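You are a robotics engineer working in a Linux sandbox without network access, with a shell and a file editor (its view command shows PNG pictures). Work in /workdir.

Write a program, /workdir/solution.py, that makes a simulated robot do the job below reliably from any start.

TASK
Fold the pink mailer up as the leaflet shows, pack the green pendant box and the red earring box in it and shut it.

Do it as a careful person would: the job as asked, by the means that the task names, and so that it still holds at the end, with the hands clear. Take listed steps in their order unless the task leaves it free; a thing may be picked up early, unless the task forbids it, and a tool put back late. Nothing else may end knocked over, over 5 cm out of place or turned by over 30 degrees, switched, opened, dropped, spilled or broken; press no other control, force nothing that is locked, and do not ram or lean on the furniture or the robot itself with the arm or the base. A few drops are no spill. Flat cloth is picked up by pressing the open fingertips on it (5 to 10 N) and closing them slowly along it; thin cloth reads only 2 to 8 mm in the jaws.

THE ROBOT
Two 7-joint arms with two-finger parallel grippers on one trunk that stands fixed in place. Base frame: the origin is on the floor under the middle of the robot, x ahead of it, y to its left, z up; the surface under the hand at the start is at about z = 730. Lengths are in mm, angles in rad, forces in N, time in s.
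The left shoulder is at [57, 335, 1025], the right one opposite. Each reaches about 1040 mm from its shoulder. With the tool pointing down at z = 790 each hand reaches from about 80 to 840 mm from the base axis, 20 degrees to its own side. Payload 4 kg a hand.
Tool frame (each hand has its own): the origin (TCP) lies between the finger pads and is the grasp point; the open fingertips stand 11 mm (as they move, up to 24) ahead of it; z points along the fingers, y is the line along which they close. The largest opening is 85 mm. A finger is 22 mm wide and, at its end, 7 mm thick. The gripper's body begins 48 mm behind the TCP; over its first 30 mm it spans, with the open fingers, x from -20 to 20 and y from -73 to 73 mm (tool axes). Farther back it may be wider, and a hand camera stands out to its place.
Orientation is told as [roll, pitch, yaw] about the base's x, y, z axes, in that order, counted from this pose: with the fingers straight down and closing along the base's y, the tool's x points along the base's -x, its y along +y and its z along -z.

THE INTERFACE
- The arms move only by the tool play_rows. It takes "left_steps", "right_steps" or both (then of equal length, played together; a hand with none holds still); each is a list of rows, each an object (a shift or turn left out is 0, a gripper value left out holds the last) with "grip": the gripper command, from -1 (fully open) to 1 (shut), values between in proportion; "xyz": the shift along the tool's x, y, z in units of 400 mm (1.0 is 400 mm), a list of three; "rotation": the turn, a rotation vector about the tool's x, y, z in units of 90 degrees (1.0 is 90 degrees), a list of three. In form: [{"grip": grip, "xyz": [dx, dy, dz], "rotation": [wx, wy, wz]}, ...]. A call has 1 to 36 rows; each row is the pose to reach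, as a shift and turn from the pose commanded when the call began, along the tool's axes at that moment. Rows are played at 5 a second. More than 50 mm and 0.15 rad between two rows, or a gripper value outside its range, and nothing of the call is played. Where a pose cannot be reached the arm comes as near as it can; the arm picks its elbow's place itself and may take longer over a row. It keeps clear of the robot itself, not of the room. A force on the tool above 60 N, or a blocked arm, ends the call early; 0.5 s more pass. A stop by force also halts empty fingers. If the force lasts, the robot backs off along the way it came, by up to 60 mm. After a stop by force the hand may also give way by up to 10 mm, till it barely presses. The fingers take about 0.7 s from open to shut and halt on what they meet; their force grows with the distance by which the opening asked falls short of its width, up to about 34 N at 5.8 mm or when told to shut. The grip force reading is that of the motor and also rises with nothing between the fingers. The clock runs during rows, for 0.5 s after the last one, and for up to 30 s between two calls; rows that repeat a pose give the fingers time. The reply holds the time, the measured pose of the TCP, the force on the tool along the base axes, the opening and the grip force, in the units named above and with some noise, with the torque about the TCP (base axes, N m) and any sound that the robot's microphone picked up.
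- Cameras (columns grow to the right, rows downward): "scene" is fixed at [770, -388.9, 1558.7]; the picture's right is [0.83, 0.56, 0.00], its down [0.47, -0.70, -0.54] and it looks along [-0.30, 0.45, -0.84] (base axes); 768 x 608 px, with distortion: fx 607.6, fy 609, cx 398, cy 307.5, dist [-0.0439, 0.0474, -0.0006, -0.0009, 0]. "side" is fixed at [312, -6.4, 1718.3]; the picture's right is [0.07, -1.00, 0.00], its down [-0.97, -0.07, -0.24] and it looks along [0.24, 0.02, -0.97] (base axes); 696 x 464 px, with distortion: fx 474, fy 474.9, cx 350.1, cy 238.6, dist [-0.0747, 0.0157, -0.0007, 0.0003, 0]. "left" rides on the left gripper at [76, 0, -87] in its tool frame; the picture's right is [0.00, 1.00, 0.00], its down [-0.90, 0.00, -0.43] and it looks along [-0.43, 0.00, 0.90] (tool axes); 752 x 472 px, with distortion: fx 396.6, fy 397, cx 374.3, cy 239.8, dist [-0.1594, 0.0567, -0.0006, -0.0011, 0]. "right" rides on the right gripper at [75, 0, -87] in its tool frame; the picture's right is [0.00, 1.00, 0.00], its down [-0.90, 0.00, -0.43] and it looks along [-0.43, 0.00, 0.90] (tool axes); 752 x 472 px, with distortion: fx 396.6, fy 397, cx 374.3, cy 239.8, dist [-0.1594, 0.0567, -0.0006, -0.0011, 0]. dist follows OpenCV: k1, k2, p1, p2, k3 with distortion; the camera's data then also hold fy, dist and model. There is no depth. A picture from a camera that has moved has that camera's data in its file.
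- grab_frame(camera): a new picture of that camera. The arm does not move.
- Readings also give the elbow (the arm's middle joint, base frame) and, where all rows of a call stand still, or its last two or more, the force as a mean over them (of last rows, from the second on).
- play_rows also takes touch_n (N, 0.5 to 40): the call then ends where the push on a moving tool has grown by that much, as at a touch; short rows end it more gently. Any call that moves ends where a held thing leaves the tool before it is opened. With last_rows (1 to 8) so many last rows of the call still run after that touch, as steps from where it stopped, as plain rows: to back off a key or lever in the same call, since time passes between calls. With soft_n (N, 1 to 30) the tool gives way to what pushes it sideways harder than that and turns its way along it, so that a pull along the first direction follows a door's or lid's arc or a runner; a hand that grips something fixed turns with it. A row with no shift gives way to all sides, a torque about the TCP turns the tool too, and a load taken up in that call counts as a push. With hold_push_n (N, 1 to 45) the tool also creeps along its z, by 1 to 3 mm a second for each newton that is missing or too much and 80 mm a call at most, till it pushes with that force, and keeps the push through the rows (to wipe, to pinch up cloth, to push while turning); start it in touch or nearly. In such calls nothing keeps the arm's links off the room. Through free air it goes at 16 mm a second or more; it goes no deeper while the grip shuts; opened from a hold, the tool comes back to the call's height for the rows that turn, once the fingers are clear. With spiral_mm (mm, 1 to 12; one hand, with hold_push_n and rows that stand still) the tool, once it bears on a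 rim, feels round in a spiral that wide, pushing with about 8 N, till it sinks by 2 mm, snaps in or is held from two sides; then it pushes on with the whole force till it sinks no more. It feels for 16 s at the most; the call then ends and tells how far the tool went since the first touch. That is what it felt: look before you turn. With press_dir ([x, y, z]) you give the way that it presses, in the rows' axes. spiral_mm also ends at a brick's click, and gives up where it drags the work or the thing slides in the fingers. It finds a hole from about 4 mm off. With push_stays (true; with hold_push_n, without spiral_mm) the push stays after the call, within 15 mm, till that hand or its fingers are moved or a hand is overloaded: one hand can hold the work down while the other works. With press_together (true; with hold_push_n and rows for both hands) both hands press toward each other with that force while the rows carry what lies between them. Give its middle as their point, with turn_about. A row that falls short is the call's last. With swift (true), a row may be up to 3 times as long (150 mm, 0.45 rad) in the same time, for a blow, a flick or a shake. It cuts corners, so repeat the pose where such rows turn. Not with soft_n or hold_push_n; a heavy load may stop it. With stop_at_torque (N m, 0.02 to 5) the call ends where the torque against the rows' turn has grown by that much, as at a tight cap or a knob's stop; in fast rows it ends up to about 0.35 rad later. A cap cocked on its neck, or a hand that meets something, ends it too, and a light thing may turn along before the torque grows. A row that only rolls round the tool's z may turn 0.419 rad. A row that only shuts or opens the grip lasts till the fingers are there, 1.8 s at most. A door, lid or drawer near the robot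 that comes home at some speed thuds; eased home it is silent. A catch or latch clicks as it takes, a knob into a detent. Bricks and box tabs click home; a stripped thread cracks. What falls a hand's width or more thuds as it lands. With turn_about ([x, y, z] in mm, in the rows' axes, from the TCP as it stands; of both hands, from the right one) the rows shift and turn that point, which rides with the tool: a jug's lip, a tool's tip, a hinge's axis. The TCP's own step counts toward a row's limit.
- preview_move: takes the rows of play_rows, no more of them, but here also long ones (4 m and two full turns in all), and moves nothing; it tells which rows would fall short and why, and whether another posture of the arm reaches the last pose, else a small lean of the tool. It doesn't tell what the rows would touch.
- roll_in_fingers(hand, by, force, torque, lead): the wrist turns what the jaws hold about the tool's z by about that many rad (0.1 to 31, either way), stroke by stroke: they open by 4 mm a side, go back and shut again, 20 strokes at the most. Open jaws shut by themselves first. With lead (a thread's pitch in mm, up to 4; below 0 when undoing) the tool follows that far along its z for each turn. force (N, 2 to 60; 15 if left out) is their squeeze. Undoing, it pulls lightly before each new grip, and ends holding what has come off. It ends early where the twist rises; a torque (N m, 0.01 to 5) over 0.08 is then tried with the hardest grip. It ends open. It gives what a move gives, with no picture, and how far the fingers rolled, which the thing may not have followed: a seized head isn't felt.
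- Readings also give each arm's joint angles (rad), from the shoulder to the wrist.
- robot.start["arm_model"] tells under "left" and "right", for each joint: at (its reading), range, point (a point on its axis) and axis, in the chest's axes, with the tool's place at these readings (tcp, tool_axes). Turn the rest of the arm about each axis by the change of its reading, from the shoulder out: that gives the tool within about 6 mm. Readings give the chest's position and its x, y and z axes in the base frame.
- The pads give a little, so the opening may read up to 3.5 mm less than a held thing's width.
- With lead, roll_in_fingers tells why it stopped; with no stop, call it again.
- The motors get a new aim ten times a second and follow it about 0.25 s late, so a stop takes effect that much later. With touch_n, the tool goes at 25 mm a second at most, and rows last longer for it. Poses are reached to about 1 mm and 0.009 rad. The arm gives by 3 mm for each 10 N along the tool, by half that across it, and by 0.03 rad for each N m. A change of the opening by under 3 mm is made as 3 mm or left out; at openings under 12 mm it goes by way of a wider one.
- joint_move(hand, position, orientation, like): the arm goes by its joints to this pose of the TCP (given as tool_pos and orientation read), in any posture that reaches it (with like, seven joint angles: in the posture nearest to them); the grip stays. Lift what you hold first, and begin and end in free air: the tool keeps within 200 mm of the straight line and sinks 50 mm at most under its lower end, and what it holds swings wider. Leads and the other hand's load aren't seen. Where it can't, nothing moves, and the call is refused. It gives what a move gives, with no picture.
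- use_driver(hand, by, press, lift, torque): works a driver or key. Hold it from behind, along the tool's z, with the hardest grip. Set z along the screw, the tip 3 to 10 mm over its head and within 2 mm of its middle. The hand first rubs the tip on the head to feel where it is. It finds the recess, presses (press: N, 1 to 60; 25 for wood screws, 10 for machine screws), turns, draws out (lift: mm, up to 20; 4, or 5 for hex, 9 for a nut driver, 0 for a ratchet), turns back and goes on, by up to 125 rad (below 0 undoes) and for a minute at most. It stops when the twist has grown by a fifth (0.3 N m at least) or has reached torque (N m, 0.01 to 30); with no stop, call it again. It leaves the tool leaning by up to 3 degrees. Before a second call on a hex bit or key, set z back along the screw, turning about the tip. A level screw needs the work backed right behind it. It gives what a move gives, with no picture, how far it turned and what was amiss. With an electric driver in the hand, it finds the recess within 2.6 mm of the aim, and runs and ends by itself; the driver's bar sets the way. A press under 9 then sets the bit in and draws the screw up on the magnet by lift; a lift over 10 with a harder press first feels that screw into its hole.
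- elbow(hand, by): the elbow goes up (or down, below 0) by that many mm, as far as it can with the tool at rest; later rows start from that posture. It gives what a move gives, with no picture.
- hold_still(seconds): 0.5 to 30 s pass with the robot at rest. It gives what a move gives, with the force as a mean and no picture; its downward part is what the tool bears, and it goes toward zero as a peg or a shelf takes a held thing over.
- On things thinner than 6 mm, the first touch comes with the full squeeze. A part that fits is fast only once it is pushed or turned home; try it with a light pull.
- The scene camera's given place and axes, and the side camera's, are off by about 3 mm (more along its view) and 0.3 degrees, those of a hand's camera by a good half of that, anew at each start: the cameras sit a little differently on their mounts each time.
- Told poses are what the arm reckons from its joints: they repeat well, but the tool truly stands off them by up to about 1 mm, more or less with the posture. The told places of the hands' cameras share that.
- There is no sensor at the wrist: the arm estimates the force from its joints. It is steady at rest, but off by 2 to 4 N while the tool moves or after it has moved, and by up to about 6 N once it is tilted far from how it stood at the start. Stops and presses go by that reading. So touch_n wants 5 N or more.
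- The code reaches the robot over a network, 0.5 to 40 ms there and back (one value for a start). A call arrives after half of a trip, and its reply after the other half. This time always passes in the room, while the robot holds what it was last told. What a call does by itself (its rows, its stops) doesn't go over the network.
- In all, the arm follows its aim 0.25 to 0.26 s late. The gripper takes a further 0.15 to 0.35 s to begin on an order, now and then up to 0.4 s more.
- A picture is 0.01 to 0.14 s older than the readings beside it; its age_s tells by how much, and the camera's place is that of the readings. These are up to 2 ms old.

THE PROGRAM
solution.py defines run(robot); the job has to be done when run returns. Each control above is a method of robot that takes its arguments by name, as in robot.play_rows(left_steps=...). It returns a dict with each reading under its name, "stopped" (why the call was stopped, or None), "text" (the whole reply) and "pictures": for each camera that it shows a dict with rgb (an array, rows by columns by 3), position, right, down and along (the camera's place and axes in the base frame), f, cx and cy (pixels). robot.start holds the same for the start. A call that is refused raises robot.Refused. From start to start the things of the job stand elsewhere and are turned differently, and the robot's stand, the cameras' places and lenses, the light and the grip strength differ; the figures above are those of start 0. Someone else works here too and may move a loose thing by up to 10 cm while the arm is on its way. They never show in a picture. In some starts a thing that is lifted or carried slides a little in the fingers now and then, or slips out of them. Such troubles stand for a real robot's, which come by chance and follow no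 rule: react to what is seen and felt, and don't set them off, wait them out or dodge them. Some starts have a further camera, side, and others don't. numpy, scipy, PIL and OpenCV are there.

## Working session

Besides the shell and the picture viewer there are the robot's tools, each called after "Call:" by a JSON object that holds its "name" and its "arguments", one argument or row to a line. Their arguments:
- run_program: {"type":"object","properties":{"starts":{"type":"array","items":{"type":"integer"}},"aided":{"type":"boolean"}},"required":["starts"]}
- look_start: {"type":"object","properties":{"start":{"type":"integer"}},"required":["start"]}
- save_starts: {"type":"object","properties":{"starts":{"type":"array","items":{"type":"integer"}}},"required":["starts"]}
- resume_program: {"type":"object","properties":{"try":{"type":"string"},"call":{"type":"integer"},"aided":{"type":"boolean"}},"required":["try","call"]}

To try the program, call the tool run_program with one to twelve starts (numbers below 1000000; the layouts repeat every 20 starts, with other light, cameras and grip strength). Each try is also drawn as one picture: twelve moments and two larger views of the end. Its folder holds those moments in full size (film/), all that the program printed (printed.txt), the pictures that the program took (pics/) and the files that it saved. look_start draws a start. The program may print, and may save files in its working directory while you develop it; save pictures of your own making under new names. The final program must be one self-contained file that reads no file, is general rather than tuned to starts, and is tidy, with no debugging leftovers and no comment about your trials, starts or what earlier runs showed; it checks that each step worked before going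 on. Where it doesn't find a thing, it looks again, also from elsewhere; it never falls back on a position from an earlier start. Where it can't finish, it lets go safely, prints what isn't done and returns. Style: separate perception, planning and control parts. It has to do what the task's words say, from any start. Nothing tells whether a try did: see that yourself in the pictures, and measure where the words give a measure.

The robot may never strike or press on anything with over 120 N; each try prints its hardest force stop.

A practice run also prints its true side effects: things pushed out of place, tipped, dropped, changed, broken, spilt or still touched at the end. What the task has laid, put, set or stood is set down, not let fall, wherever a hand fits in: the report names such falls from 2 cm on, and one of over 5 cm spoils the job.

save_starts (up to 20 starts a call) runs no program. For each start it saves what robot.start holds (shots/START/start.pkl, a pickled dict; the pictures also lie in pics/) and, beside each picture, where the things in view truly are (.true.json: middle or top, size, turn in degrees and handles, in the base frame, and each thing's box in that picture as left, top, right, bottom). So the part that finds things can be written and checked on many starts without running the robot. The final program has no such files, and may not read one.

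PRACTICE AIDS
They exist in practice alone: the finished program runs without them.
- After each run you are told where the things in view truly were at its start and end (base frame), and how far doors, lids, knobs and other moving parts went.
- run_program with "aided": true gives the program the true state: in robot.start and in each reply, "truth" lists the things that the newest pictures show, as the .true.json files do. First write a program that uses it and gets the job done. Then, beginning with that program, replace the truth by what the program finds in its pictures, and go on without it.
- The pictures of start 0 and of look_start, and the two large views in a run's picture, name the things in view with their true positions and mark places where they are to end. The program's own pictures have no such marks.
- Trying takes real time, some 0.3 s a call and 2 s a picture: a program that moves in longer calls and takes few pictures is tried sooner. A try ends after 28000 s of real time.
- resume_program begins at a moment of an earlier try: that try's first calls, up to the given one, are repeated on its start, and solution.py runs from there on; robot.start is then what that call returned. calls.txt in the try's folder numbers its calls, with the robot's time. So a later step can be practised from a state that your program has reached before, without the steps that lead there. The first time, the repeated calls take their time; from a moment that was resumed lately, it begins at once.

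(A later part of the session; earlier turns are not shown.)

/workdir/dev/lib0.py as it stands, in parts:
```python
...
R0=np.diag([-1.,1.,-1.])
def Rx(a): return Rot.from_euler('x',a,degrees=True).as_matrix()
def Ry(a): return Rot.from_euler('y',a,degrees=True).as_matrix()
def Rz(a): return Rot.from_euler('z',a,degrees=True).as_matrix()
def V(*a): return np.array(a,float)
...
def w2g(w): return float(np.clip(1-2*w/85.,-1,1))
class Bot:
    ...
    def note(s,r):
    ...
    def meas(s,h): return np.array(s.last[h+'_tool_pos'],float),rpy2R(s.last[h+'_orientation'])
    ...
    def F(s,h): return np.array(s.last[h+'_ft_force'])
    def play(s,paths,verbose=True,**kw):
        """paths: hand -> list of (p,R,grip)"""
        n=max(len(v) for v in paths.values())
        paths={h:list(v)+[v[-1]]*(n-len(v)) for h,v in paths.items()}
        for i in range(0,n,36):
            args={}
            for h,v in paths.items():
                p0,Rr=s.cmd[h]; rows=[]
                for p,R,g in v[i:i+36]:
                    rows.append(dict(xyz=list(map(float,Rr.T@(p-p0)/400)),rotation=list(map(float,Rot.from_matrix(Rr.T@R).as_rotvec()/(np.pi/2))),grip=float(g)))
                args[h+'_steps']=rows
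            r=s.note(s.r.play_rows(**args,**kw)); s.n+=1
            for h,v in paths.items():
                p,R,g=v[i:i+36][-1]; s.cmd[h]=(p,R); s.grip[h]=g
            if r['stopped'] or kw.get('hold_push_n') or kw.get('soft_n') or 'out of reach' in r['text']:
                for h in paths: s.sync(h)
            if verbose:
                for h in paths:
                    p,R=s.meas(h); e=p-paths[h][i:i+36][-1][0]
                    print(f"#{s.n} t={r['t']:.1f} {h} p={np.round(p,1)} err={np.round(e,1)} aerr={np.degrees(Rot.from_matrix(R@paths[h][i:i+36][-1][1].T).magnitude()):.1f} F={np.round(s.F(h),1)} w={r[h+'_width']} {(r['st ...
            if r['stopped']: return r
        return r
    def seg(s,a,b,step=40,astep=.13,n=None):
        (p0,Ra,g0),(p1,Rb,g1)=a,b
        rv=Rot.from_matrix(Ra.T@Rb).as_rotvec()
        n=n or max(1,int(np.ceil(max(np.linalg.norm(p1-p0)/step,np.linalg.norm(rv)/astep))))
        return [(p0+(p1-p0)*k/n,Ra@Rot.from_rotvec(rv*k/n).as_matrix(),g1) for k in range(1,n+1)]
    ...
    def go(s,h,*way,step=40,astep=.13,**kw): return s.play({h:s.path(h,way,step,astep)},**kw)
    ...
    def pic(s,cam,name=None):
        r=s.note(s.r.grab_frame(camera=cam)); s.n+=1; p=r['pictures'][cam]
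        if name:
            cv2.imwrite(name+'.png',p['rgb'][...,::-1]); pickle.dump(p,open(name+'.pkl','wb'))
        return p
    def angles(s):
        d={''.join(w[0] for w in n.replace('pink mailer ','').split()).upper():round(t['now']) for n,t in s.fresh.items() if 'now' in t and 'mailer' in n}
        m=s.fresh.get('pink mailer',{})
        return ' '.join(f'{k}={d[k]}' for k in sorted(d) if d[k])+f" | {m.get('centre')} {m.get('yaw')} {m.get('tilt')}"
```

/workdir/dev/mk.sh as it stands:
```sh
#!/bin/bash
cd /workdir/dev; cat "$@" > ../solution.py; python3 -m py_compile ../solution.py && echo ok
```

```bash
cd /workdir/dev; tail -2 ../runs/009_start18/calls.txt; cat > e4.py <<'E'
def run(robot):
    b=Bot(robot); b.pic('side')
    m=b.truth['pink mailer']; c=V(*m['centre']); c[2]=730; M=Rz(m['yaw'])
    W=lambda x,y,z: c+M@V(x,y,z)
    B=M@Rz(90)
    def tip(P,R,off=(0,0,24),g=1): return (P-R@V(*off),R,g)
    off=(-11,0,24); R=B@Ry(-35)@R0
    def show(n):
        t=b.truth['pink mailer front wall']; print(n,t['now'],np.round(M.T@b.F('right'),1),b.angles())
    def face(a,r=50):
        u=V(0,-np.cos(np.radians(a)),np.sin(np.radians(a))); n=V(0,-np.sin(np.radians(a)),-np.cos(np.radians(a)))
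        Rm=M.T@R; P=V(25,-54,1.3)+r*u+1.3*n
        gap=max(0,-(Rm@V(22,0,0))@n)
        return tip(W(*(P+gap*n)),R,off)
    def arc(a0,a1): b.go('right',*[face(a) for a in np.linspace(a0,a1,int(abs(a1-a0)/15)+2)],(None,),step=20,verbose=False)
    for hold in (0,3,6,12,24,30):
        arc(70,145); 
        if hold: b.note(robot.hold_still(seconds=hold))
        show(f'hold {hold}'); arc(145,70); show('   released')
    b.note(robot.hold_still(seconds=30)); show('later')
E
./mk.sh lib0.py e4.py
```

```text
27 66.9 s play_rows
28 77.4 s hold_still
ok
```

Call:
{"name": "resume_program", "arguments": {
  "try": "009_start18",
  "call": 27,
  "aided": true
}}

```text
start 18: the program ran to its end; ended at 200 s after 19 calls; force stops 0; side effects: order mailer is still touched; picture: runs/010_start18/film.png
truly, at the start (base frame, mm): pink mailer middle [426.0, 125.0, 731.0], turned -84.0 degrees; green pendant box middle [702.0, -121.0, 740.0], turned -113.0 degrees; pink mailer inside top [430.0, 125.0, 733.0], turned -84.0 degrees; red earring box middle [562.0, -76.0, 741.0], turned -82.0 degrees; pink mailer left back ear middle [500.0, 237.0, 731.0], turned to 0.0 degrees (shut 90.0, open 0.0); pink mailer back wall middle [512.0, 134.0, 731.0], turned to -0.0 degrees (shut 90.0, open 0.0); pink mailer left lid wing middle [586.0, 238.0, 731.0], turned to 0.0 degrees (shut 90.0, open 0.0); pink mailer left outer wall middle [414.0, 240.0, 731.0], turned to -0.0 degrees (shut 90.0, open 0.0); pink mailer left wall top middle [410.0, 276.0, 731.0], turned to 0.0 degrees (shut 90.0, open 0.0); pink mailer lid middle [596.0, 143.0, 731.0], turned to -0.0 degrees (shut 90.0, open 0.0); pink mailer left inner wall middle [406.0, 311.0, 731.0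], turned to 0.0 degrees (shut 90.0, open 0.0); folded teal t-shirt middle [515.0, -252.0, 760.0], turned -89.0 degrees; pink mailer left front ear middle [330.0, 219.0, 731.0], turned to -0.0 degrees (shut 90.0, open 0.0); pink mailer right back ear middle [521.0, 31.0, 731.0], turned to 0.0 degrees (shut 90.0, open 0.0); pink mailer tuck flap middle [677.0, 151.0, 731.0], turned to -0.0 degrees (shut 90.0, open 0.0); pink mailer front wall middle [340.0, 116.0, 731.0], turned to 0.0 degrees (shut 90.0, open 0.0)
truly, at the end (base frame, mm): pink mailer middle [432.0, 124.0, 731.0], turned -84.0 degrees; green pendant box middle [702.0, -121.0, 740.0], turned -113.0 degrees; pink mailer inside top [436.0, 124.0, 733.0], turned -84.0 degrees; red earring box middle [562.0, -76.0, 741.0], turned -82.0 degrees; pink mailer front wall middle [375.0, 117.0, 763.0], turned to 84.0 degrees (shut 90.0, open 0.0); pink mailer back wall middle [519.0, 133.0, 732.0], turned to 0.1 degrees (shut 90.0, open 0.0); pink mailer right front ear middle [386.0, 14.0, 762.0], turned to -0.6 degrees (shut 90.0, open 0.0); pink mailer left outer wall middle [420.0, 239.0, 732.0], turned to 0.1 degrees (shut 90.0, open 0.0); pink mailer right outer wall middle [445.0, 8.0, 732.0], turned to 0.1 degrees (shut 90.0, open 0.0); pink mailer left front ear middle [364.0, 221.0, 762.0], turned to -0.6 degrees (shut 90.0, open 0.0); pink mailer left back ear middle [506.0, 236.0, 732.0], turned to 0.1 degrees (shut 90.0, open 0.0); pink mailer right back ear middle [528.0, 30.0, 732.0], turned to 0.1 degrees (shut 90.0, open 0.0); pink mailer left wall top middle [416.0, 275.0, 732.0], turned to -0.0 degrees (shut 90.0, open 0.0); pink mailer right wall top middle [449.0, -27.0, 732.0], turned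 to -0.1 degrees (shut 90.0, open 0.0); pink mailer lid middle [603.0, 142.0, 732.0], turned to -0.1 degrees (shut 90.0, open 0.0); pink mailer left lid wing middle [592.0, 237.0, 732.0], turned to -0.0 degrees (shut 90.0, open 0.0)
truly, parts that move: pink mailer left back ear turns from 90 (shut) to 0 (open) degrees: 0 at the start, 0 to 0.1 on the way, 0.1 at the end; pink mailer back wall turns from 90 (shut) to 0 (open) degrees: -0 at the start, -0 to 0.1 on the way, 0.1 at the end; pink mailer left lid wing turns from 90 (shut) to 0 (open) degrees: 0 at the start, 0 to 0 on the way, -0 at the end; pink mailer left outer wall turns from 90 (shut) to 0 (open) degrees: -0 at the start, -0 to 0.7 on the way, 0.1 at the end; pink mailer left wall top turns from 90 (shut) to 0 (open) degrees: 0 at the start, 0 to 0 on the way, -0 at the end; pink mailer lid turns from 90 (shut) to 0 (open) degrees: -0 at the start, -0.2 to -0 on the way, -0.1 at the end; pink mailer left inner wall turns from 90 (shut) to 0 (open) degrees: 0 at the start, 0 to 0 on the way, 0 at the end; pink mailer left front ear turns from 90 (shut) to 0 (open) degrees: -0 at the start, -13.8 to -0 on the way, -0.6 at the end
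hold 0 140.5 [ 0.2 -7.2  7.7] FW=140 LFE=-11 RFE=-11 | [431.0, 124.0, 731.0] -84.0 0
   released 76.0 [-0.1  0.4 -0.9] FW=76 LFE=-1 RFE=-1 | [431.0, 124.0, 731.0] -84.0 0
hold 3 141.6 [ 0.5 -3.3  5.4] FW=142 LFE=-14 RFE=-14 | [431.0, 124.0, 731.0] -84.0 0
   released 82.5 [-1.8 -0.1  0.6] FW=82 LFE=-1 RFE=-1 | [431.0, 124.0, 731.0] -84.0 0
hold 6 141.4 [ 0.7 -3.2  5. ] FW=141 LFE=-13 RFE=-13 | [431.0, 124.0, 731.0] -84.0 0
   released 84.0 [0.8 1.5 0.3] FW=84 LFE=-1 RFE=-1 | [431.0, 124.0, 731.0] -84.0 0
hold 12 141.2 [ 0.1 -5.4  5.1] FW=141 LFE=-13 RFE=-13 | [431.0, 124.0, 731.0] -84.0 0
   released 84.0 [-0.1  0.4  1.3] FW=84 LFE=-1 RFE=-1 | [431.0, 124.0, 731.0] -84.0 0
hold 24 141.3 [ 1.  -5.   4.9] FW=141 LFE=-13 RFE=-13 | [432.0, 124.0, 731.0] -84.0 0
   released 84.1 [0.5 0.9 2. ] FW=84 LFE=-1 RFE=-1 | [432.0, 124.0, 731.0] -84.0 0
hold 30 140.9 [-0.4 -3.2  7.6] FW=141 LFE=-12 RFE=-12 | [432.0, 124.0, 731.0] -84.0 0
   released 84.1 [-1.3 -0.9 -0.2] FW=84 LFE=-1 RFE=-1 | [432.0, 124.0, 731.0] -84.0 0
later 84.0 [-1.5 -0.9 -0.5] FW=84 LFE=-1 RFE=-1 | [432.0, 124.0, 731.0] -84.0 0
```

```bash
cd /workdir/dev
cat > e5.py <<'E'
def run(robot):
    b=Bot(robot)
    def frame():
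        m=b.truth['pink mailer']; c=V(*m['centre']); c[2]=730; return c,Rz(m['yaw'])
    c,M=frame()
    W=lambda x,y,z: c+M@V(x,y,z)
    B=M@Rz(90)
    def tip(P,R,off=(0,0,24),g=1): return (P-R@V(*off),R,g)
    RL=B@Rz(90)@R0
    b.go('right',(V(400,-250,1000),Rz(90)@R0),verbose=False)
    b.go('left',tip(W(0,30,40),RL),tip(W(0,30,5),RL),verbose=False)
    b.pic('side')
    for f,d in ((6,(0,-15,0)),(6,(-15,0,0)),(15,(15,0,0)),(15,(0,15,0))):
        b.play({'left':[(*b.cmd['left'],1)]*5},hold_push_n=f)
        b.go('left',(b.cmd['left'][0]+M@V(*d),),(None,),(None,),step=3,hold_push_n=f); print(f,d,b.angles())
    b.go('left',(b.cmd['left'][0]+V(0,0,20),),verbose=False)
    # rotation with two fingertips
    g=w2g(80); RL=B@Rz(180)@R0; c,M=frame()
    b.go('left',tip(W(0,30,30),RL,(0,0,13),g),tip(W(0,30,5),RL,(0,0,13),g),verbose=False)
    b.play({'left':[(*b.cmd['left'],g)]*5},hold_push_n=8); print(b.angles())
    b.go('left',(None,Rz(-8)@b.cmd['left'][1]),(None,),(None,),astep=.03,hold_push_n=8); print('turn -8',b.angles())
    b.go('left',(b.cmd['left'][0]+V(0,0,20),),verbose=False)
    c,M=frame(); B=M@Rz(90)
    # side chain, inner pad face
    RL=B@Rx(-20)@Rz(180)@R0
    b.go('left',tip(W(40,0,20),RL),tip(W(40,0,8),RL),verbose=False)
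    b.play({'left':[(*b.cmd['left'],1)]*6},hold_push_n=30,push_stays=True,press_dir=list(RL.T@V(0,0,-1))); print(b.angles())
    R=B@Rz(90)@R0; off=(-11,0,24)
    def pt(x,z): return tip(W(x,0,z),R,off)
    b.go('right',pt(225,60),pt(225,10),verbose=False); b.go('right',pt(224,0.2),step=5,verbose=False); b.pic('right','r0'); b.pic('side')
    for x,z in ((211,.2),(210.5,10),(208,20),(204,30),(196,40),(185,50)):
        b.go('right',pt(x,z),step=3,verbose=False); print(x,z,np.round(M.T@b.F('right'),1),np.round(M.T@(b.meas('right')[0]+R@V(*off)-c),1),b.angles())
    b.pic('right','r1')
    b.go('right',pt(230,50),step=10,verbose=False); print('released',b.angles())
E
./mk.sh lib0.py e5.py
```

```text
ok
```

Call:
{"name": "run_program", "arguments": {
  "starts": [18],
  "aided": true
}}

```text
start 18: the program crashed; ended at 38 s after 24 calls; force stops 0; side effects: order mailer is still touched; picture: runs/011_start18/film.png
truly, at the start (base frame, mm): pink mailer middle [426.0, 125.0, 731.0], turned -84.0 degrees; green pendant box middle [702.0, -121.0, 740.0], turned -113.0 degrees; pink mailer inside top [430.0, 125.0, 733.0], turned -84.0 degrees; red earring box middle [562.0, -76.0, 741.0], turned -82.0 degrees; pink mailer left back ear middle [500.0, 237.0, 731.0], turned to 0.0 degrees (shut 90.0, open 0.0); pink mailer back wall middle [512.0, 134.0, 731.0], turned to -0.0 degrees (shut 90.0, open 0.0); pink mailer left lid wing middle [586.0, 238.0, 731.0], turned to 0.0 degrees (shut 90.0, open 0.0); pink mailer left outer wall middle [414.0, 240.0, 731.0], turned to -0.0 degrees (shut 90.0, open 0.0); pink mailer left wall top middle [410.0, 276.0, 731.0], turned to 0.0 degrees (shut 90.0, open 0.0); pink mailer lid middle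 [596.0, 143.0, 731.0], turned to -0.0 degrees (shut 90.0, open 0.0); pink mailer left inner wall middle [406.0, 311.0, 731.0], turned to 0.0 degrees (shut 90.0, open 0.0); folded teal t-shirt middle [515.0, -252.0, 760.0], turned -89.0 degrees; pink mailer left front ear middle [330.0, 219.0, 731.0], turned to -0.0 degrees (shut 90.0, open 0.0); pink mailer right back ear middle [521.0, 31.0, 731.0], turned to 0.0 degrees (shut 90.0, open 0.0); pink mailer tuck flap middle [677.0, 151.0, 731.0], turned to -0.0 degrees (shut 90.0, open 0.0); pink mailer front wall middle [340.0, 116.0, 731.0], turned to 0.0 degrees (shut 90.0, open 0.0)
truly, at the end (base frame, mm): pink mailer middle [429.0, 121.0, 731.0], turned -84.0 degrees; green pendant box middle [702.0, -121.0, 740.0], turned -113.0 degrees; pink mailer inside top [433.0, 121.0, 733.0], turned -84.0 degrees; red earring box middle [562.0, -76.0, 741.0], turned -82.0 degrees; pink mailer right outer wall middle [441.0, 5.0, 732.0], turned to 0.0 degrees (shut 90.0, open 0.0); pink mailer front wall middle [344.0, 112.0, 732.0], turned to 0.1 degrees (shut 90.0, open 0.0); pink mailer back wall middle [516.0, 130.0, 731.0], turned to 0.0 degrees (shut 90.0, open 0.0); pink mailer right front ear middle [355.0, 9.0, 732.0], turned to 0.0 degrees (shut 90.0, open 0.0); pink mailer right back ear middle [525.0, 26.0, 732.0], turned to 0.3 degrees (shut 90.0, open 0.0); pink mailer right wall top middle [445.0, -30.0, 732.0], turned to 0.0 degrees (shut 90.0, open 0.0); pink mailer right inner wall middle [449.0, -65.0, 732.0], turned to 0.0 degrees (shut 90.0, open 0.0); pink mailer left outer wall middle [417.0, 236.0, 732.0], turned to 0.0 degrees (shut 90.0, open 0.0); folded teal t-shirt middle [515.0, -252.0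, 760.0], turned -89.0 degrees; pink mailer left front ear middle [334.0, 215.0, 732.0], turned to 0.0 degrees (shut 90.0, open 0.0); pink mailer left back ear middle [503.0, 233.0, 732.0], turned to 0.0 degrees (shut 90.0, open 0.0); folded teal t-shirt middle [523.0, -248.0, 740.0], turned -91.0 degrees
truly, parts that move: pink mailer left back ear turns from 90 (shut) to 0 (open) degrees: 0 at the start, 0 to 0 on the way, 0 at the end; pink mailer back wall turns from 90 (shut) to 0 (open) degrees: -0 at the start, -0 to -0 on the way, 0 at the end; pink mailer left lid wing turns from 90 (shut) to 0 (open) degrees: 0 at the start, 0 to 0.1 on the way, 0.1 at the end; pink mailer left outer wall turns from 90 (shut) to 0 (open) degrees: -0 at the start, -0 to 0.1 on the way, 0 at the end; pink mailer left wall top turns from 90 (shut) to 0 (open) degrees: 0 at the start, 0 to 0 on the way, -0 at the end; pink mailer lid turns from 90 (shut) to 0 (open) degrees: -0 at the start, -0 to -0 on the way, 0 at the end; pink mailer left inner wall turns from 90 (shut) to 0 (open) degrees: 0 at the start, 0 to 0 on the way, 0 at the end; pink mailer left front ear turns from 90 (shut) to 0 (open) degrees: -0 at the start, -0 to -0 on the way, 0 at the end
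#4 t=8.1 left p=[455.6 128.  756.7] err=[-0.2 -0.1 -2.3] aerr=0.1 F=[-0.3  0.7  4.9] w=0.0  
#5 t=10.0 left p=[442.1 126.1 756.8] err=[ 1.4 -0.3  0.1] aerr=0.2 F=[ 2.3 -0.5  6.2] w=0.0  
6 (0, -15, 0)  | [420.0, 124.0, 731.0] -84.0 0
#6 t=11.5 left p=[442.  126.1 756.7] err=[-0.1  0.  -0.1] aerr=0.0 F=[ 2.3 -0.5  6. ] w=0.0  
#7 t=13.6 left p=[439.1 139.6 756.5] err=[-1.3 -1.4 -0.2] aerr=0.3 F=[ 1.2 -4.   7.5] w=0.0  
6 (-15, 0, 0)  | [420.0, 129.0, 731.0] -84.0 0
#8 t=15.1 left p=[439.1 139.6 756.3] err=[ 0.   0.  -0.2] aerr=0.1 F=[-0.6 -3.2 14.4] w=0.0  
#9 t=17.1 left p=[441.4 130.1 756.3] err=[0.7 5.4 0. ] aerr=0.6 F=[-0.3  4.7 15.1] w=0.0  
15 (15, 0, 0)  | [421.0, 123.0, 731.0] -84.0 0
#10 t=18.6 left p=[441.4 130.1 756.3] err=[0. 0. 0.] aerr=0.0 F=[-0.3  4.6 15.1] w=0.0  
#11 t=20.5 left p=[453.3 127.  756.3] err=[-3.  -4.7  0. ] aerr=0.5 F=[-4.8 -2.9 14.5] w=0.0  
15 (0, 15, 0)  | [428.0, 121.0, 731.0] -84.0 0
#14 t=26.1 left p=[461.8 124.9 745.2] err=[ 3.   0.8 -2.8] aerr=0.6 F=[-2.2 -0.6  9.4] w=81.1  
 | [429.0, 121.0, 731.0] -84.0 0
#15 t=28.0 left p=[462.8 124.3 745.3] err=[ 1.  -0.6  0.1] aerr=0.2 F=[ 0.2 -4.6  6.5] w=80.7  
turn -8  | [429.0, 121.0, 731.0] -84.0 0
#18 t=32.3 left p=[432.   89.6 755.2] err=[-0.3  0.2 -5.4] aerr=0.4 F=[-4.9  2.6 31.7] w=0.0  
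 | [429.0, 121.0, 731.0] -84.0 0
Traceback (most recent call last):
  File "solution.py", line 104, in run
    b.go('right',pt(x,z),step=3,verbose=False); print(x,z,np.round(M.T@b.F('right'),1),np.round(M.T@(b.meas('right')[0]+R@V(*off)-c),1),b.angles())
    ~~~~^^^^^^^^^^^^^^^^^^^^^^^^^^^^^^^^^^^^^^
  File "solution.py", line 62, in go
    def go(s,h,*way,step=40,astep=.13,**kw): return s.play({h:s.path(h,way,step,astep)},**kw)
                                                    ~~~~~~^^^^^^^^^^^^^^^^^^^^^^^^^^^^^^^^^^^
  File "solution.py", line 40, in play
    r=s.note(s.r.play_rows(**args,**kw)); s.n+=1
             ~~~~~~~~~~~~~^^^^^^^^^^^^^
Refused: row 1 steps farther than a row can; nothing moved
```

```bash
cd /workdir/dev; python3 - <<'E'
s=open('lib0.py').read()
s=s.replace("            if verbose:\n","            if verbose or r['stopped'] or 'out of reach' in r['text']:\n")
s=s.replace("            if r['stopped']: return r\n","            if r['stopped'] or 'out of reach' in r['text']: return r\n")
open('lib0.py','w').write(s)
E
ls ../runs/011_start18/film; tail -6 ../runs/011_start18/calls.txt
```

```text
00_0s.png
01_7s.png
02_7s.png
03_14s.png
04_20s.png
05_20s.png
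06_26s.png
07_26s.png
08_32s.png
09_38s.png
10_38s.png
11_38s.png
18 32.3 s play_rows
19 33.8 s play_rows
20 35.5 s play_rows
21 35.5 s grab_frame
22 35.6 s grab_frame
23 37.7 s play_rows
```

View /workdir/runs/011_start18/film.png

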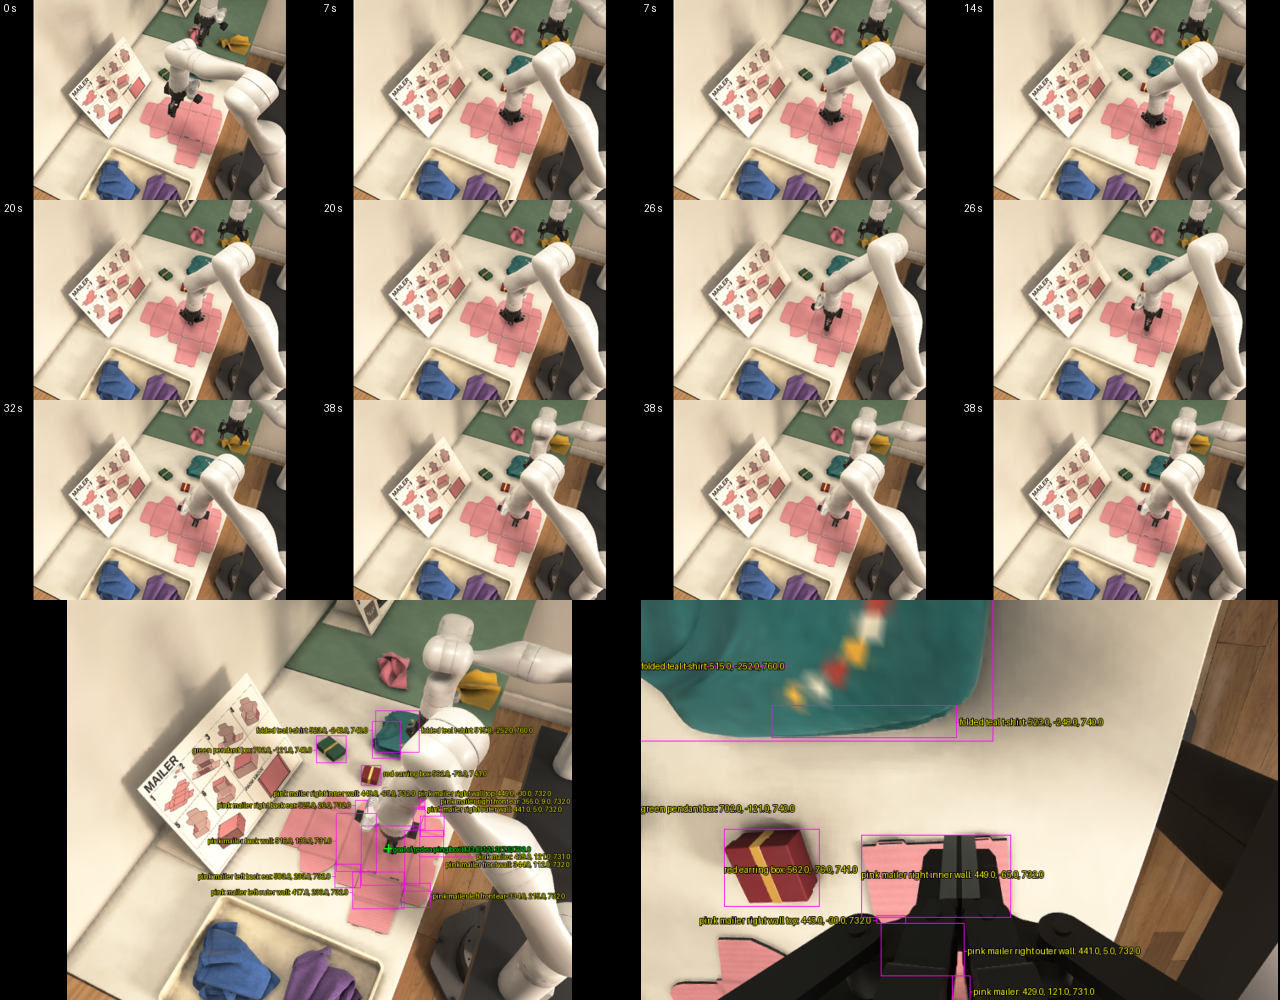

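```bash
cd /workdir/dev; cat > e6.py <<'E'
def run(robot):
    b=Bot(robot); b.pic('side')
    m=b.truth['pink mailer']; c=V(*m['centre']); c[2]=730; M=Rz(m['yaw'])
    W=lambda x,y,z: c+M@V(x,y,z)
    B=M@Rz(90)
    def tip(P,R,off=(0,0,24),g=1): return (P-R@V(*off),R,g)
    R=B@Rz(90)@R0; off=(-11,0,24)
    def pt(x,z): return tip(W(x,0,z),R,off)
    r=b.go('right',pt(225,60),pt(225,10)); print(r['text'])
    def prev(h,p,R):
        p0,Rr=b.cmd[h]
        rows=[dict(xyz=list(map(float,Rr.T@(q-p0)/400)),rotation=list(map(float,Rot.from_matrix(Rr.T@Q).as_rotvec()/(np.pi/2)))) for q,Q,g in b.seg((p0,Rr,1),(p,R,1),n=30)]
        return robot.preview_move(**{h+'_steps':rows})['text']
    print(prev('right',*pt(45,30)[:2]))
E
./mk.sh lib0.py e6.py
```

```text
ok
```

Call:
{"name": "resume_program", "arguments": {
  "try": "011_start18",
  "call": 18,
  "aided": true
}}

```text
start 18: the program ran to its end; ended at 34 s after 3 calls; force stops 0; side effects: order mailer is still touched; picture: runs/012_start18/film.png
truly, at the start (base frame, mm): pink mailer middle [426.0, 125.0, 731.0], turned -84.0 degrees; green pendant box middle [702.0, -121.0, 740.0], turned -113.0 degrees; pink mailer inside top [430.0, 125.0, 733.0], turned -84.0 degrees; red earring box middle [562.0, -76.0, 741.0], turned -82.0 degrees; pink mailer left back ear middle [500.0, 237.0, 731.0], turned to 0.0 degrees (shut 90.0, open 0.0); pink mailer back wall middle [512.0, 134.0, 731.0], turned to -0.0 degrees (shut 90.0, open 0.0); pink mailer left lid wing middle [586.0, 238.0, 731.0], turned to 0.0 degrees (shut 90.0, open 0.0); pink mailer left outer wall middle [414.0, 240.0, 731.0], turned to -0.0 degrees (shut 90.0, open 0.0); pink mailer left wall top middle [410.0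, 276.0, 731.0], turned to 0.0 degrees (shut 90.0, open 0.0); pink mailer lid middle [596.0, 143.0, 731.0], turned to -0.0 degrees (shut 90.0, open 0.0); pink mailer left inner wall middle [406.0, 311.0, 731.0], turned to 0.0 degrees (shut 90.0, open 0.0); folded teal t-shirt middle [515.0, -252.0, 760.0], turned -89.0 degrees; pink mailer left front ear middle [330.0, 219.0, 731.0], turned to -0.0 degrees (shut 90.0, open 0.0); pink mailer right back ear middle [521.0, 31.0, 731.0], turned to 0.0 degrees (shut 90.0, open 0.0); pink mailer tuck flap middle [677.0, 151.0, 731.0], turned to -0.0 degrees (shut 90.0, open 0.0); pink mailer front wall middle [340.0, 116.0, 731.0], turned to 0.0 degrees (shut 90.0, open 0.0)
truly, at the end (base frame, mm): pink mailer middle [429.0, 121.0, 731.0], turned -84.0 degrees; green pendant box middle [702.0, -121.0, 740.0], turned -113.0 degrees; pink mailer inside top [433.0, 121.0, 733.0], turned -84.0 degrees; red earring box middle [562.0, -76.0, 741.0], turned -82.0 degrees; pink mailer right outer wall middle [441.0, 6.0, 732.0], turned to 0.0 degrees (shut 90.0, open 0.0); pink mailer front wall middle [344.0, 112.0, 732.0], turned to 0.1 degrees (shut 90.0, open 0.0); pink mailer back wall middle [516.0, 130.0, 731.0], turned to 0.0 degrees (shut 90.0, open 0.0); pink mailer right front ear middle [355.0, 9.0, 732.0], turned to 0.0 degrees (shut 90.0, open 0.0); pink mailer right back ear middle [525.0, 26.0, 732.0], turned to 0.3 degrees (shut 90.0, open 0.0); pink mailer right wall top middle [445.0, -30.0, 732.0], turned to 0.0 degrees (shut 90.0, open 0.0); pink mailer left outer wall middle [417.0, 236.0, 732.0], turned to 0.0 degrees (shut 90.0, open 0.0); pink mailer right inner wall middle [449.0, -65.0, 732.0], turned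 to 0.0 degrees (shut 90.0, open 0.0); pink mailer left front ear middle [334.0, 215.0, 732.0], turned to 0.0 degrees (shut 90.0, open 0.0); pink mailer left back ear middle [503.0, 233.0, 732.0], turned to 0.0 degrees (shut 90.0, open 0.0); folded teal t-shirt middle [515.0, -252.0, 760.0], turned -89.0 degrees; pink mailer lid middle [600.0, 139.0, 732.0], turned to 0.0 degrees (shut 90.0, open 0.0)
truly, parts that move: pink mailer left back ear turns from 90 (shut) to 0 (open) degrees: 0 at the start, 0 to 0 on the way, 0 at the end; pink mailer back wall turns from 90 (shut) to 0 (open) degrees: -0 at the start, -0 to -0 on the way, 0 at the end; pink mailer left lid wing turns from 90 (shut) to 0 (open) degrees: 0 at the start, 0 to 0.1 on the way, 0.1 at the end; pink mailer left outer wall turns from 90 (shut) to 0 (open) degrees: -0 at the start, -0 to 0.1 on the way, 0 at the end; pink mailer left wall top turns from 90 (shut) to 0 (open) degrees: 0 at the start, 0 to 0 on the way, -0 at the end; pink mailer lid turns from 90 (shut) to 0 (open) degrees: -0 at the start, -0 to -0 on the way, 0 at the end; pink mailer left inner wall turns from 90 (shut) to 0 (open) degrees: 0 at the start, 0 to 0 on the way, 0 at the end; pink mailer left front ear turns from 90 (shut) to 0 (open) degrees: -0 at the start, -0 to -0 on the way, 0 at the end
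#2 t=33.8 right p=[ 434.5 -157.4  875.9] err=[-19.2 -43.7 111.9] aerr=3.7 F=[ 0.6 -0.9 -0.4] w=0.0  ['right hand out of reach, approached as far as the arm can: row 5 (row 5: joint 6, 7 at its end (1 is at the shoulder); short by 39.0 mm and 0.035 rad)']
t: 33.8
left_tool_pos: [432.2, 89.7, 755.3]
left_orientation: [0.356, 0.002, -3.039]
left_ft_force: [-4.4, 2.0, 29.6]
left_still pressing with: 30
left_torque: [0.25, 0.19, -0.11]
left_width: 0.0
left_grasp_force: 25.5
left_joint angles: [0.119, 0.757, -0.326, 2.065, -0.482, 0.211, 0.019]
left_elbow: [346.1, 302.2, 1332.0]
right_tool_pos: [434.5, -157.4, 875.9]
right_orientation: [-0.005, 0.0, 1.611]
right_ft_force: [0.6, -0.9, -0.4]
right_torque: [0.04, 0.2, -0.15]
right_width: 0.0
right_grasp_force: 22.9
right_joint angles: [-0.209, 1.559, -2.073, 1.857, 1.408, 2.047, 3.063]
right_elbow: [468.0, -432.0, 1036.1]
right hand out of reach, approached as far as the arm can: row 5 (row 5: joint 6, 7 at its end (1 is at the shoulder); short by 39.0 mm and 0.035 rad)
right joints allow a turn about the tool's z of: [6.283, 0.0]
chest position: [-0.4, 0.0, 1024.6]
chest axes: [[1.0, 0.0001, 0.0005], [-0.0001, 1.0, 0.0], [-0.0005, 0.0, 1.0]]
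right hand would fall short: row 19, 21, 22, 23, 24, 25, 26, 27, 28, 29, 30 (row 19: joint 7 at its end (1 is at the shoulder); short by 6.0 mm and 0.0 rad; another posture of the arm reaches the last pose)
```

```bash
cd /workdir/dev
cat > model.py <<'E'
import numpy as np
from scipy.spatial.transform import Rotation as Rot
def V(*a): return np.array(a,float)
def unit(v): return np.asarray(v,float)/np.linalg.norm(v)
def turn(axis,deg): return Rot.from_rotvec(unit(axis)*np.radians(deg)).as_matrix()
X_,Y_,Z_=np.eye(3)
MID=1.3
def sym(half): return half+[(-x,y) for x,y in reversed(half) if x]
def build_panels():
    P={'floor':(None,None,None,sym([(83,-54),(83,54)])),
       'front':('floor',(0,-54),(-1,0),sym([(0,-108),(7,-111),(10,-118),(80,-118),(80,-54)])),
       'back':('floor',(0,54),(1,0),sym([(80,54),(80,119)])),
       'lid':('back',(0,119),(1,0),sym([(71.5,119),(71.5,223.6)])),
       'flap':('lid',(0,223.6),(1,0),sym([(66.5,223.6),(66.5,261),(64,271),(57,278),(47,280.5)]))}
    side={'front ear':('front',80,[(80,-57),(80,-116),(105,-115),(128,-101),(128,-61),(124,-57)]),
          'back ear':('back',80,[(80,57),(124,57),(128,61),(128,102),(105,116),(80,117)]),
          'outer':('floor',83,[(83,-55),(148.2,-55),(148.2,55),(83,55)]),
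          'top':('outer',148.2,[(148.2,-51),(155,-51),(155,51),(148.2,51)]),
          'inner':('top',155,[(155,-51),(217.5,-48),(217.5,48),(155,51)]),
          'wing':('lid',71.5,[(71.5,121.5),(84,123),(95,128),(105,136),(115,147),(126.5,165),(126.5,196),(71.5,217)])}
    for s,sn in((1,'right'),(-1,'left')):
        for n,(par,x,poly) in side.items():
            poly=[(s*a,b) for a,b in poly][::s]
            P[f'{sn} {n}']=(par if par in P else f'{sn} {par}',(s*x,0),(0,-s),poly)
    return P
PANELS=build_panels()
def frames(ang):
    T={}
    for n,(par,piv,ax,poly) in PANELS.items():
        if par is None: T[n]=(np.eye(3),np.zeros(3)); continue
        R=turn(V(*ax,0),ang.get(n,0.)); p=V(*piv,MID); Rp,tp=T[par]
        T[n]=(Rp@R,Rp@(p-R@p)+tp)
    return T
def on(ang,n,x,y,z=MID):
    R,t=frames(ang)[n]; return R@V(x,y,z)+t
def tip_reach(w): return 24-56.9+np.sqrt(57.15**2-(w/2-5.7)**2)
def hand_boxes(w):
    """list of (centre, R, half) in the tool frame"""
    t=tip_reach(w); out=[]; I=np.eye(3)
    def box(x0,x1,y0,y1,z0,z1,name): out.append((V((x0+x1)/2,(y0+y1)/2,(z0+z1)/2),I,np.abs(V(x1-x0,y1-y0,z1-z0))/2,name))
    def link(a,b,r,hx,name):
        a=V(0,*a);b=V(0,*b);d=unit(b-a); out.append(((a+b)/2,np.column_stack([X_,np.cross(d,X_),d]),V(hx,r,np.linalg.norm(b-a)/2+r*.8),name))
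    for s in(1,-1):
        h=w/2
        box(-11,11,s*h,s*(h+6.8),t-37.5,t,'pad'); box(-7.5,7.5,s*(h+6.5),s*(h+13),t-45,t-6,'fing')
        A=(s*(h+7),t-46); Bq=(s*(h+24),t-51.5); C=(s*(56+9*np.sqrt(w/85)),-67-25*w/85)
        link(A,(s*12.7,-83),6.5,19.5,'knuck'); link(A,Bq,6,13,'foll'); link(Bq,C,6,13.5,'coup'); link(C,(s*31,-90),6,9,'drv')
    box(-15,15,-20,20,-75,-49,'palm'); box(-16,16,-41,41,-100,-72,'palm')
    for a in(0,30,60):
        out.append((V(0,0,-215),turn(Z_,a),V(32,32,118),'body'))
    box(-58,-30,-18,18,-125,-82,'block')
    out.append((V(82,0,-100),turn(Y_,-25.5),V(15,16,15),'cam')); out.append((V(55,0,-115),turn(Y_,-25.5),V(22,6,5),'cam'))
    box(36,78,-45,45,-182,-132,'vis')
    return out
E
cat > geo.py <<'E'
import numpy as np,cv2,pickle
from model import *
from scipy.spatial import cKDTree
from functools import lru_cache
R0=np.diag([-1.,1.,-1.])
@lru_cache(None)
def hand_pts(w):
    P=[];N=[]
    for c,R,h,name in hand_boxes(w):
        st=2.5 if name in('pad','fing') else (8 if name in('body','vis') else 4)
        g=[np.linspace(-a,a,max(2,int(2*a/st)+1)) for a in h]
        G=np.stack(np.meshgrid(*g,indexing='ij'),-1).reshape(-1,3); G=G[(np.abs(np.abs(G)-h)<1e-6).any(1)]
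        P.append(G@R.T+c); N+= [name]*len(G)
    return np.vstack(P),np.array(N)
def poly_sd(poly,q):
    poly=np.array(poly,float); a=poly; b=np.roll(poly,-1,0); e=b-a
    d=q[:,None]-a; t=np.clip((d*e).sum(-1)/(e*e).sum(-1),0,1); dist=np.linalg.norm(d-t[...,None]*e,axis=-1).min(1)
    cr=((a[:,1]>q[:,None,1])!=(b[:,1]>q[:,None,1]))&(q[:,None,0]<a[:,0]+(q[:,None,1]-a[:,1])*e[:,0]/np.where(e[:,1]==0,1e-9,e[:,1]))
    return np.where(cr.sum(1)%2==1,-dist,dist)
def world_pts(pose):
    p,R,w=pose; P,N=hand_pts(int(round(w))); return P@R.T+p,N
def clear(pose,ang,lim=8):
    P,N=world_pts(pose); out={}
    i=P[:,2].argmin()
    if P[i,2]<lim: out['table']=(round(P[i,2],1),N[i])
    for n,(R,t) in frames(ang).items():
        q=(P-t)@R; m=np.abs(q[:,2]-MID)<lim+2
        if not m.any(): continue
        s=poly_sd(PANELS[n][3],q[m,:2]); dz=np.abs(q[m,2]-MID)-MID
        d=np.hypot(np.maximum(s,0),np.maximum(dz,0)); pen=(s<0)&(dz<.8)
        for part in set(N[m][d<lim]):
            k=N[m]==part; v=d[k].min()
            if (pen&k).any():
                zz=q[N==part,2]-MID; v=min(v,-min(zz.max(),-zz.min(),-s[pen&k].min())) 
            key=n if part in('pad',) else n+'*'
            if key not in out or v<out[key][0]: out[key]=(round(v,1),part)
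    return {k:f'{v[0]}' +('' if v[1]=='pad' else '/'+v[1]) for k,v in out.items()}
def hand_gap(a,b):
    A,Na=world_pts(a);B,Nb=world_pts(b); d,j=cKDTree(A).query(B); i=d.argmin(); return f'{d[i]:.0f}({Na[j[i]]}-{Nb[i]})'
def render(ang,hands,views=((0,0),(90,0),(0,90),(35,30)),size=380,scale=.8,centre=(0,20,100)):
    faces=[]
    for n,(R,t) in frames(ang).items():
        poly=np.array([(x,y,MID) for x,y in PANELS[n][3]])@R.T+t; faces.append((poly,(170,160,240)))
    for k,(p,R,w) in enumerate(hands):
        for c,Rb,h,name in hand_boxes(w):
            for ax in range(3):
                for s in(-1,1):
                    o=[i for i in range(3) if i!=ax]; q=np.zeros((4,3)); q[:,ax]=s; q[:,o[0]]=[-1,1,1,-1]; q[:,o[1]]=[-1,-1,1,1]
                    faces.append((((q*h)@Rb.T+c)@R.T+p,(60,200,250) if name=='cam' else ((200,140,90),(90,170,90))[k%2]))
    ims=[]
    for az,el in views:
        Rv=turn(X_,el)@turn(Z_,-az); im=np.full((size,size,3),255,np.uint8); zb=np.full((size,size),1e9); yy,xx=np.mgrid[:size,:size]
        for poly,col in faces:
            q=(poly-centre)@Rv.T*scale; uv=np.c_[q[:,0]+size/2,size/2-q[:,2]]; nrm=np.cross(q[1]-q[0],q[2]-q[0]); nrm/=np.linalg.norm(nrm)+1e-9
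            m=np.zeros((size,size),np.uint8); pts=np.round(uv).astype(np.int32); cv2.fillPoly(m,[pts],1); cv2.polylines(m,[pts],True,2); i=m>0
            dep=np.clip(q[0,1]-(nrm[0]*(xx[i]-uv[0,0])-nrm[2]*(yy[i]-uv[0,1]))/(nrm[1] if abs(nrm[1])>1e-3 else 1e-3),q[:,1].min(),q[:,1].max())-(m[i]==2)*.7
            ok=dep<zb[i]; ii=(yy[i][ok],xx[i][ok]); zb[ii]=dep[ok]
            im[ii]=np.where((m[ii]==2)[:,None],np.array(col)*.45,np.array(col)*(.65+.35*abs(nrm[1])))
        if el==0: v=int(size/2+centre[2]*scale); cv2.line(im,(0,v),(size,v),(0,0,0),1)
        ims.append(im)
    return np.hstack(ims)
class Arm:
    def __init__(s,h,start=0):
        st=pickle.load(open(f'/workdir/shots/{start}/start.pkl','rb')); m=st['arm_model'][h]
        s.at=np.array(m['at']); s.rng=np.array(m['range']); s.pt=np.array(m['point'])+V(0,0,1024.8); s.ax=np.array([unit(a) for a in m['axis']])
        s.tcp=np.array(m['tcp'])+V(0,0,1024.8); s.R=np.array(m['tool_axes']).T; s.q=s.at.copy(); s.h=h
    def fk(s,q):
        R=np.eye(3);t=np.zeros(3);A=[];P=[]
        for i in range(7):
            a=R@s.ax[i];p=R@s.pt[i]+t;A.append(a);P.append(p)
            Q=Rot.from_rotvec(a*(q[i]-s.at[i])).as_matrix(); R=Q@R; t=Q@(t-p)+p
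        return R@s.tcp+t,R@s.R,np.array(A),np.array(P)
    def ik(s,p,R,it=25):
        q=s.q.copy(); mid=s.rng.mean(1); half=(s.rng[:,1]-s.rng[:,0])/2
        for k in range(it):
            c,Rc,A,P=s.fk(q); e=np.r_[(p-c)/300,Rot.from_matrix(R@Rc.T).as_rotvec()]
            if k>2 and np.linalg.norm(e)<1e-3: break
            J=np.vstack([np.cross(A,c-P).T/300,A.T]); u=(q-mid)/half
            Wt=np.ones(7)
            for _ in range(3):
                Ji=(J*Wt).T@np.linalg.inv((J*Wt)@J.T+1e-4*np.eye(6)); dq=Ji@e
                if k<3: dq+=(np.eye(7)-Ji@J)@(-.25*np.sign(u)*np.maximum(np.abs(u)-.85,0)/.15*Wt)*.3
                bad=(np.abs((q+dq-mid)/half)>1)&(Wt>0)
                if not bad.any(): break
                Wt[bad]=1e-4
            q=np.clip(q+dq*min(1,.3/(np.abs(dq).max()+1e-9)),s.rng[:,0],s.rng[:,1])
        c,Rc,A,P=s.fk(q); s.q=q; s.P=P
        return np.linalg.norm(p-c)+300*Rot.from_matrix(R@Rc.T).magnitude(),(half-np.abs(q-mid))
E
python3 - <<'E'
from geo import *
import time
ang={'front':88,'back':88,'lid':-20,'right front ear':60,'right back ear':60,'left outer':90,'left top':90,'left inner':90,'left front ear':90,'left back ear':90}
h=(V(0,0,30),R0@turn(Z_,90),0); h2=(V(160,0,100),turn(Y_,30)@R0,70)
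t=time.time();cv2.imwrite('../view/a.png',render(ang,[h,h2]));print(time.time()-t,clear(h,ang),hand_gap(h,h2))
a=Arm('right'); print(a.fk(np.array([-0.209, 1.559, -2.073, 1.857, 1.408, 2.047, 3.063]))[:2])
E
```

```text
0.47066354751586914 {'table': '6.0', 'floor': '3.4', 'lid*': '-15.9/cam'} 79(body-cam)
(array([ 434.77104525, -157.36078244,  875.58312084]), array([[ 4.03610002e-02, -9.99179803e-01,  3.27496579e-03],
       [-9.99185370e-01, -4.03598832e-02,  4.24791830e-04],
       [-2.92256408e-04, -3.28951133e-03, -9.99994797e-01]]))
```

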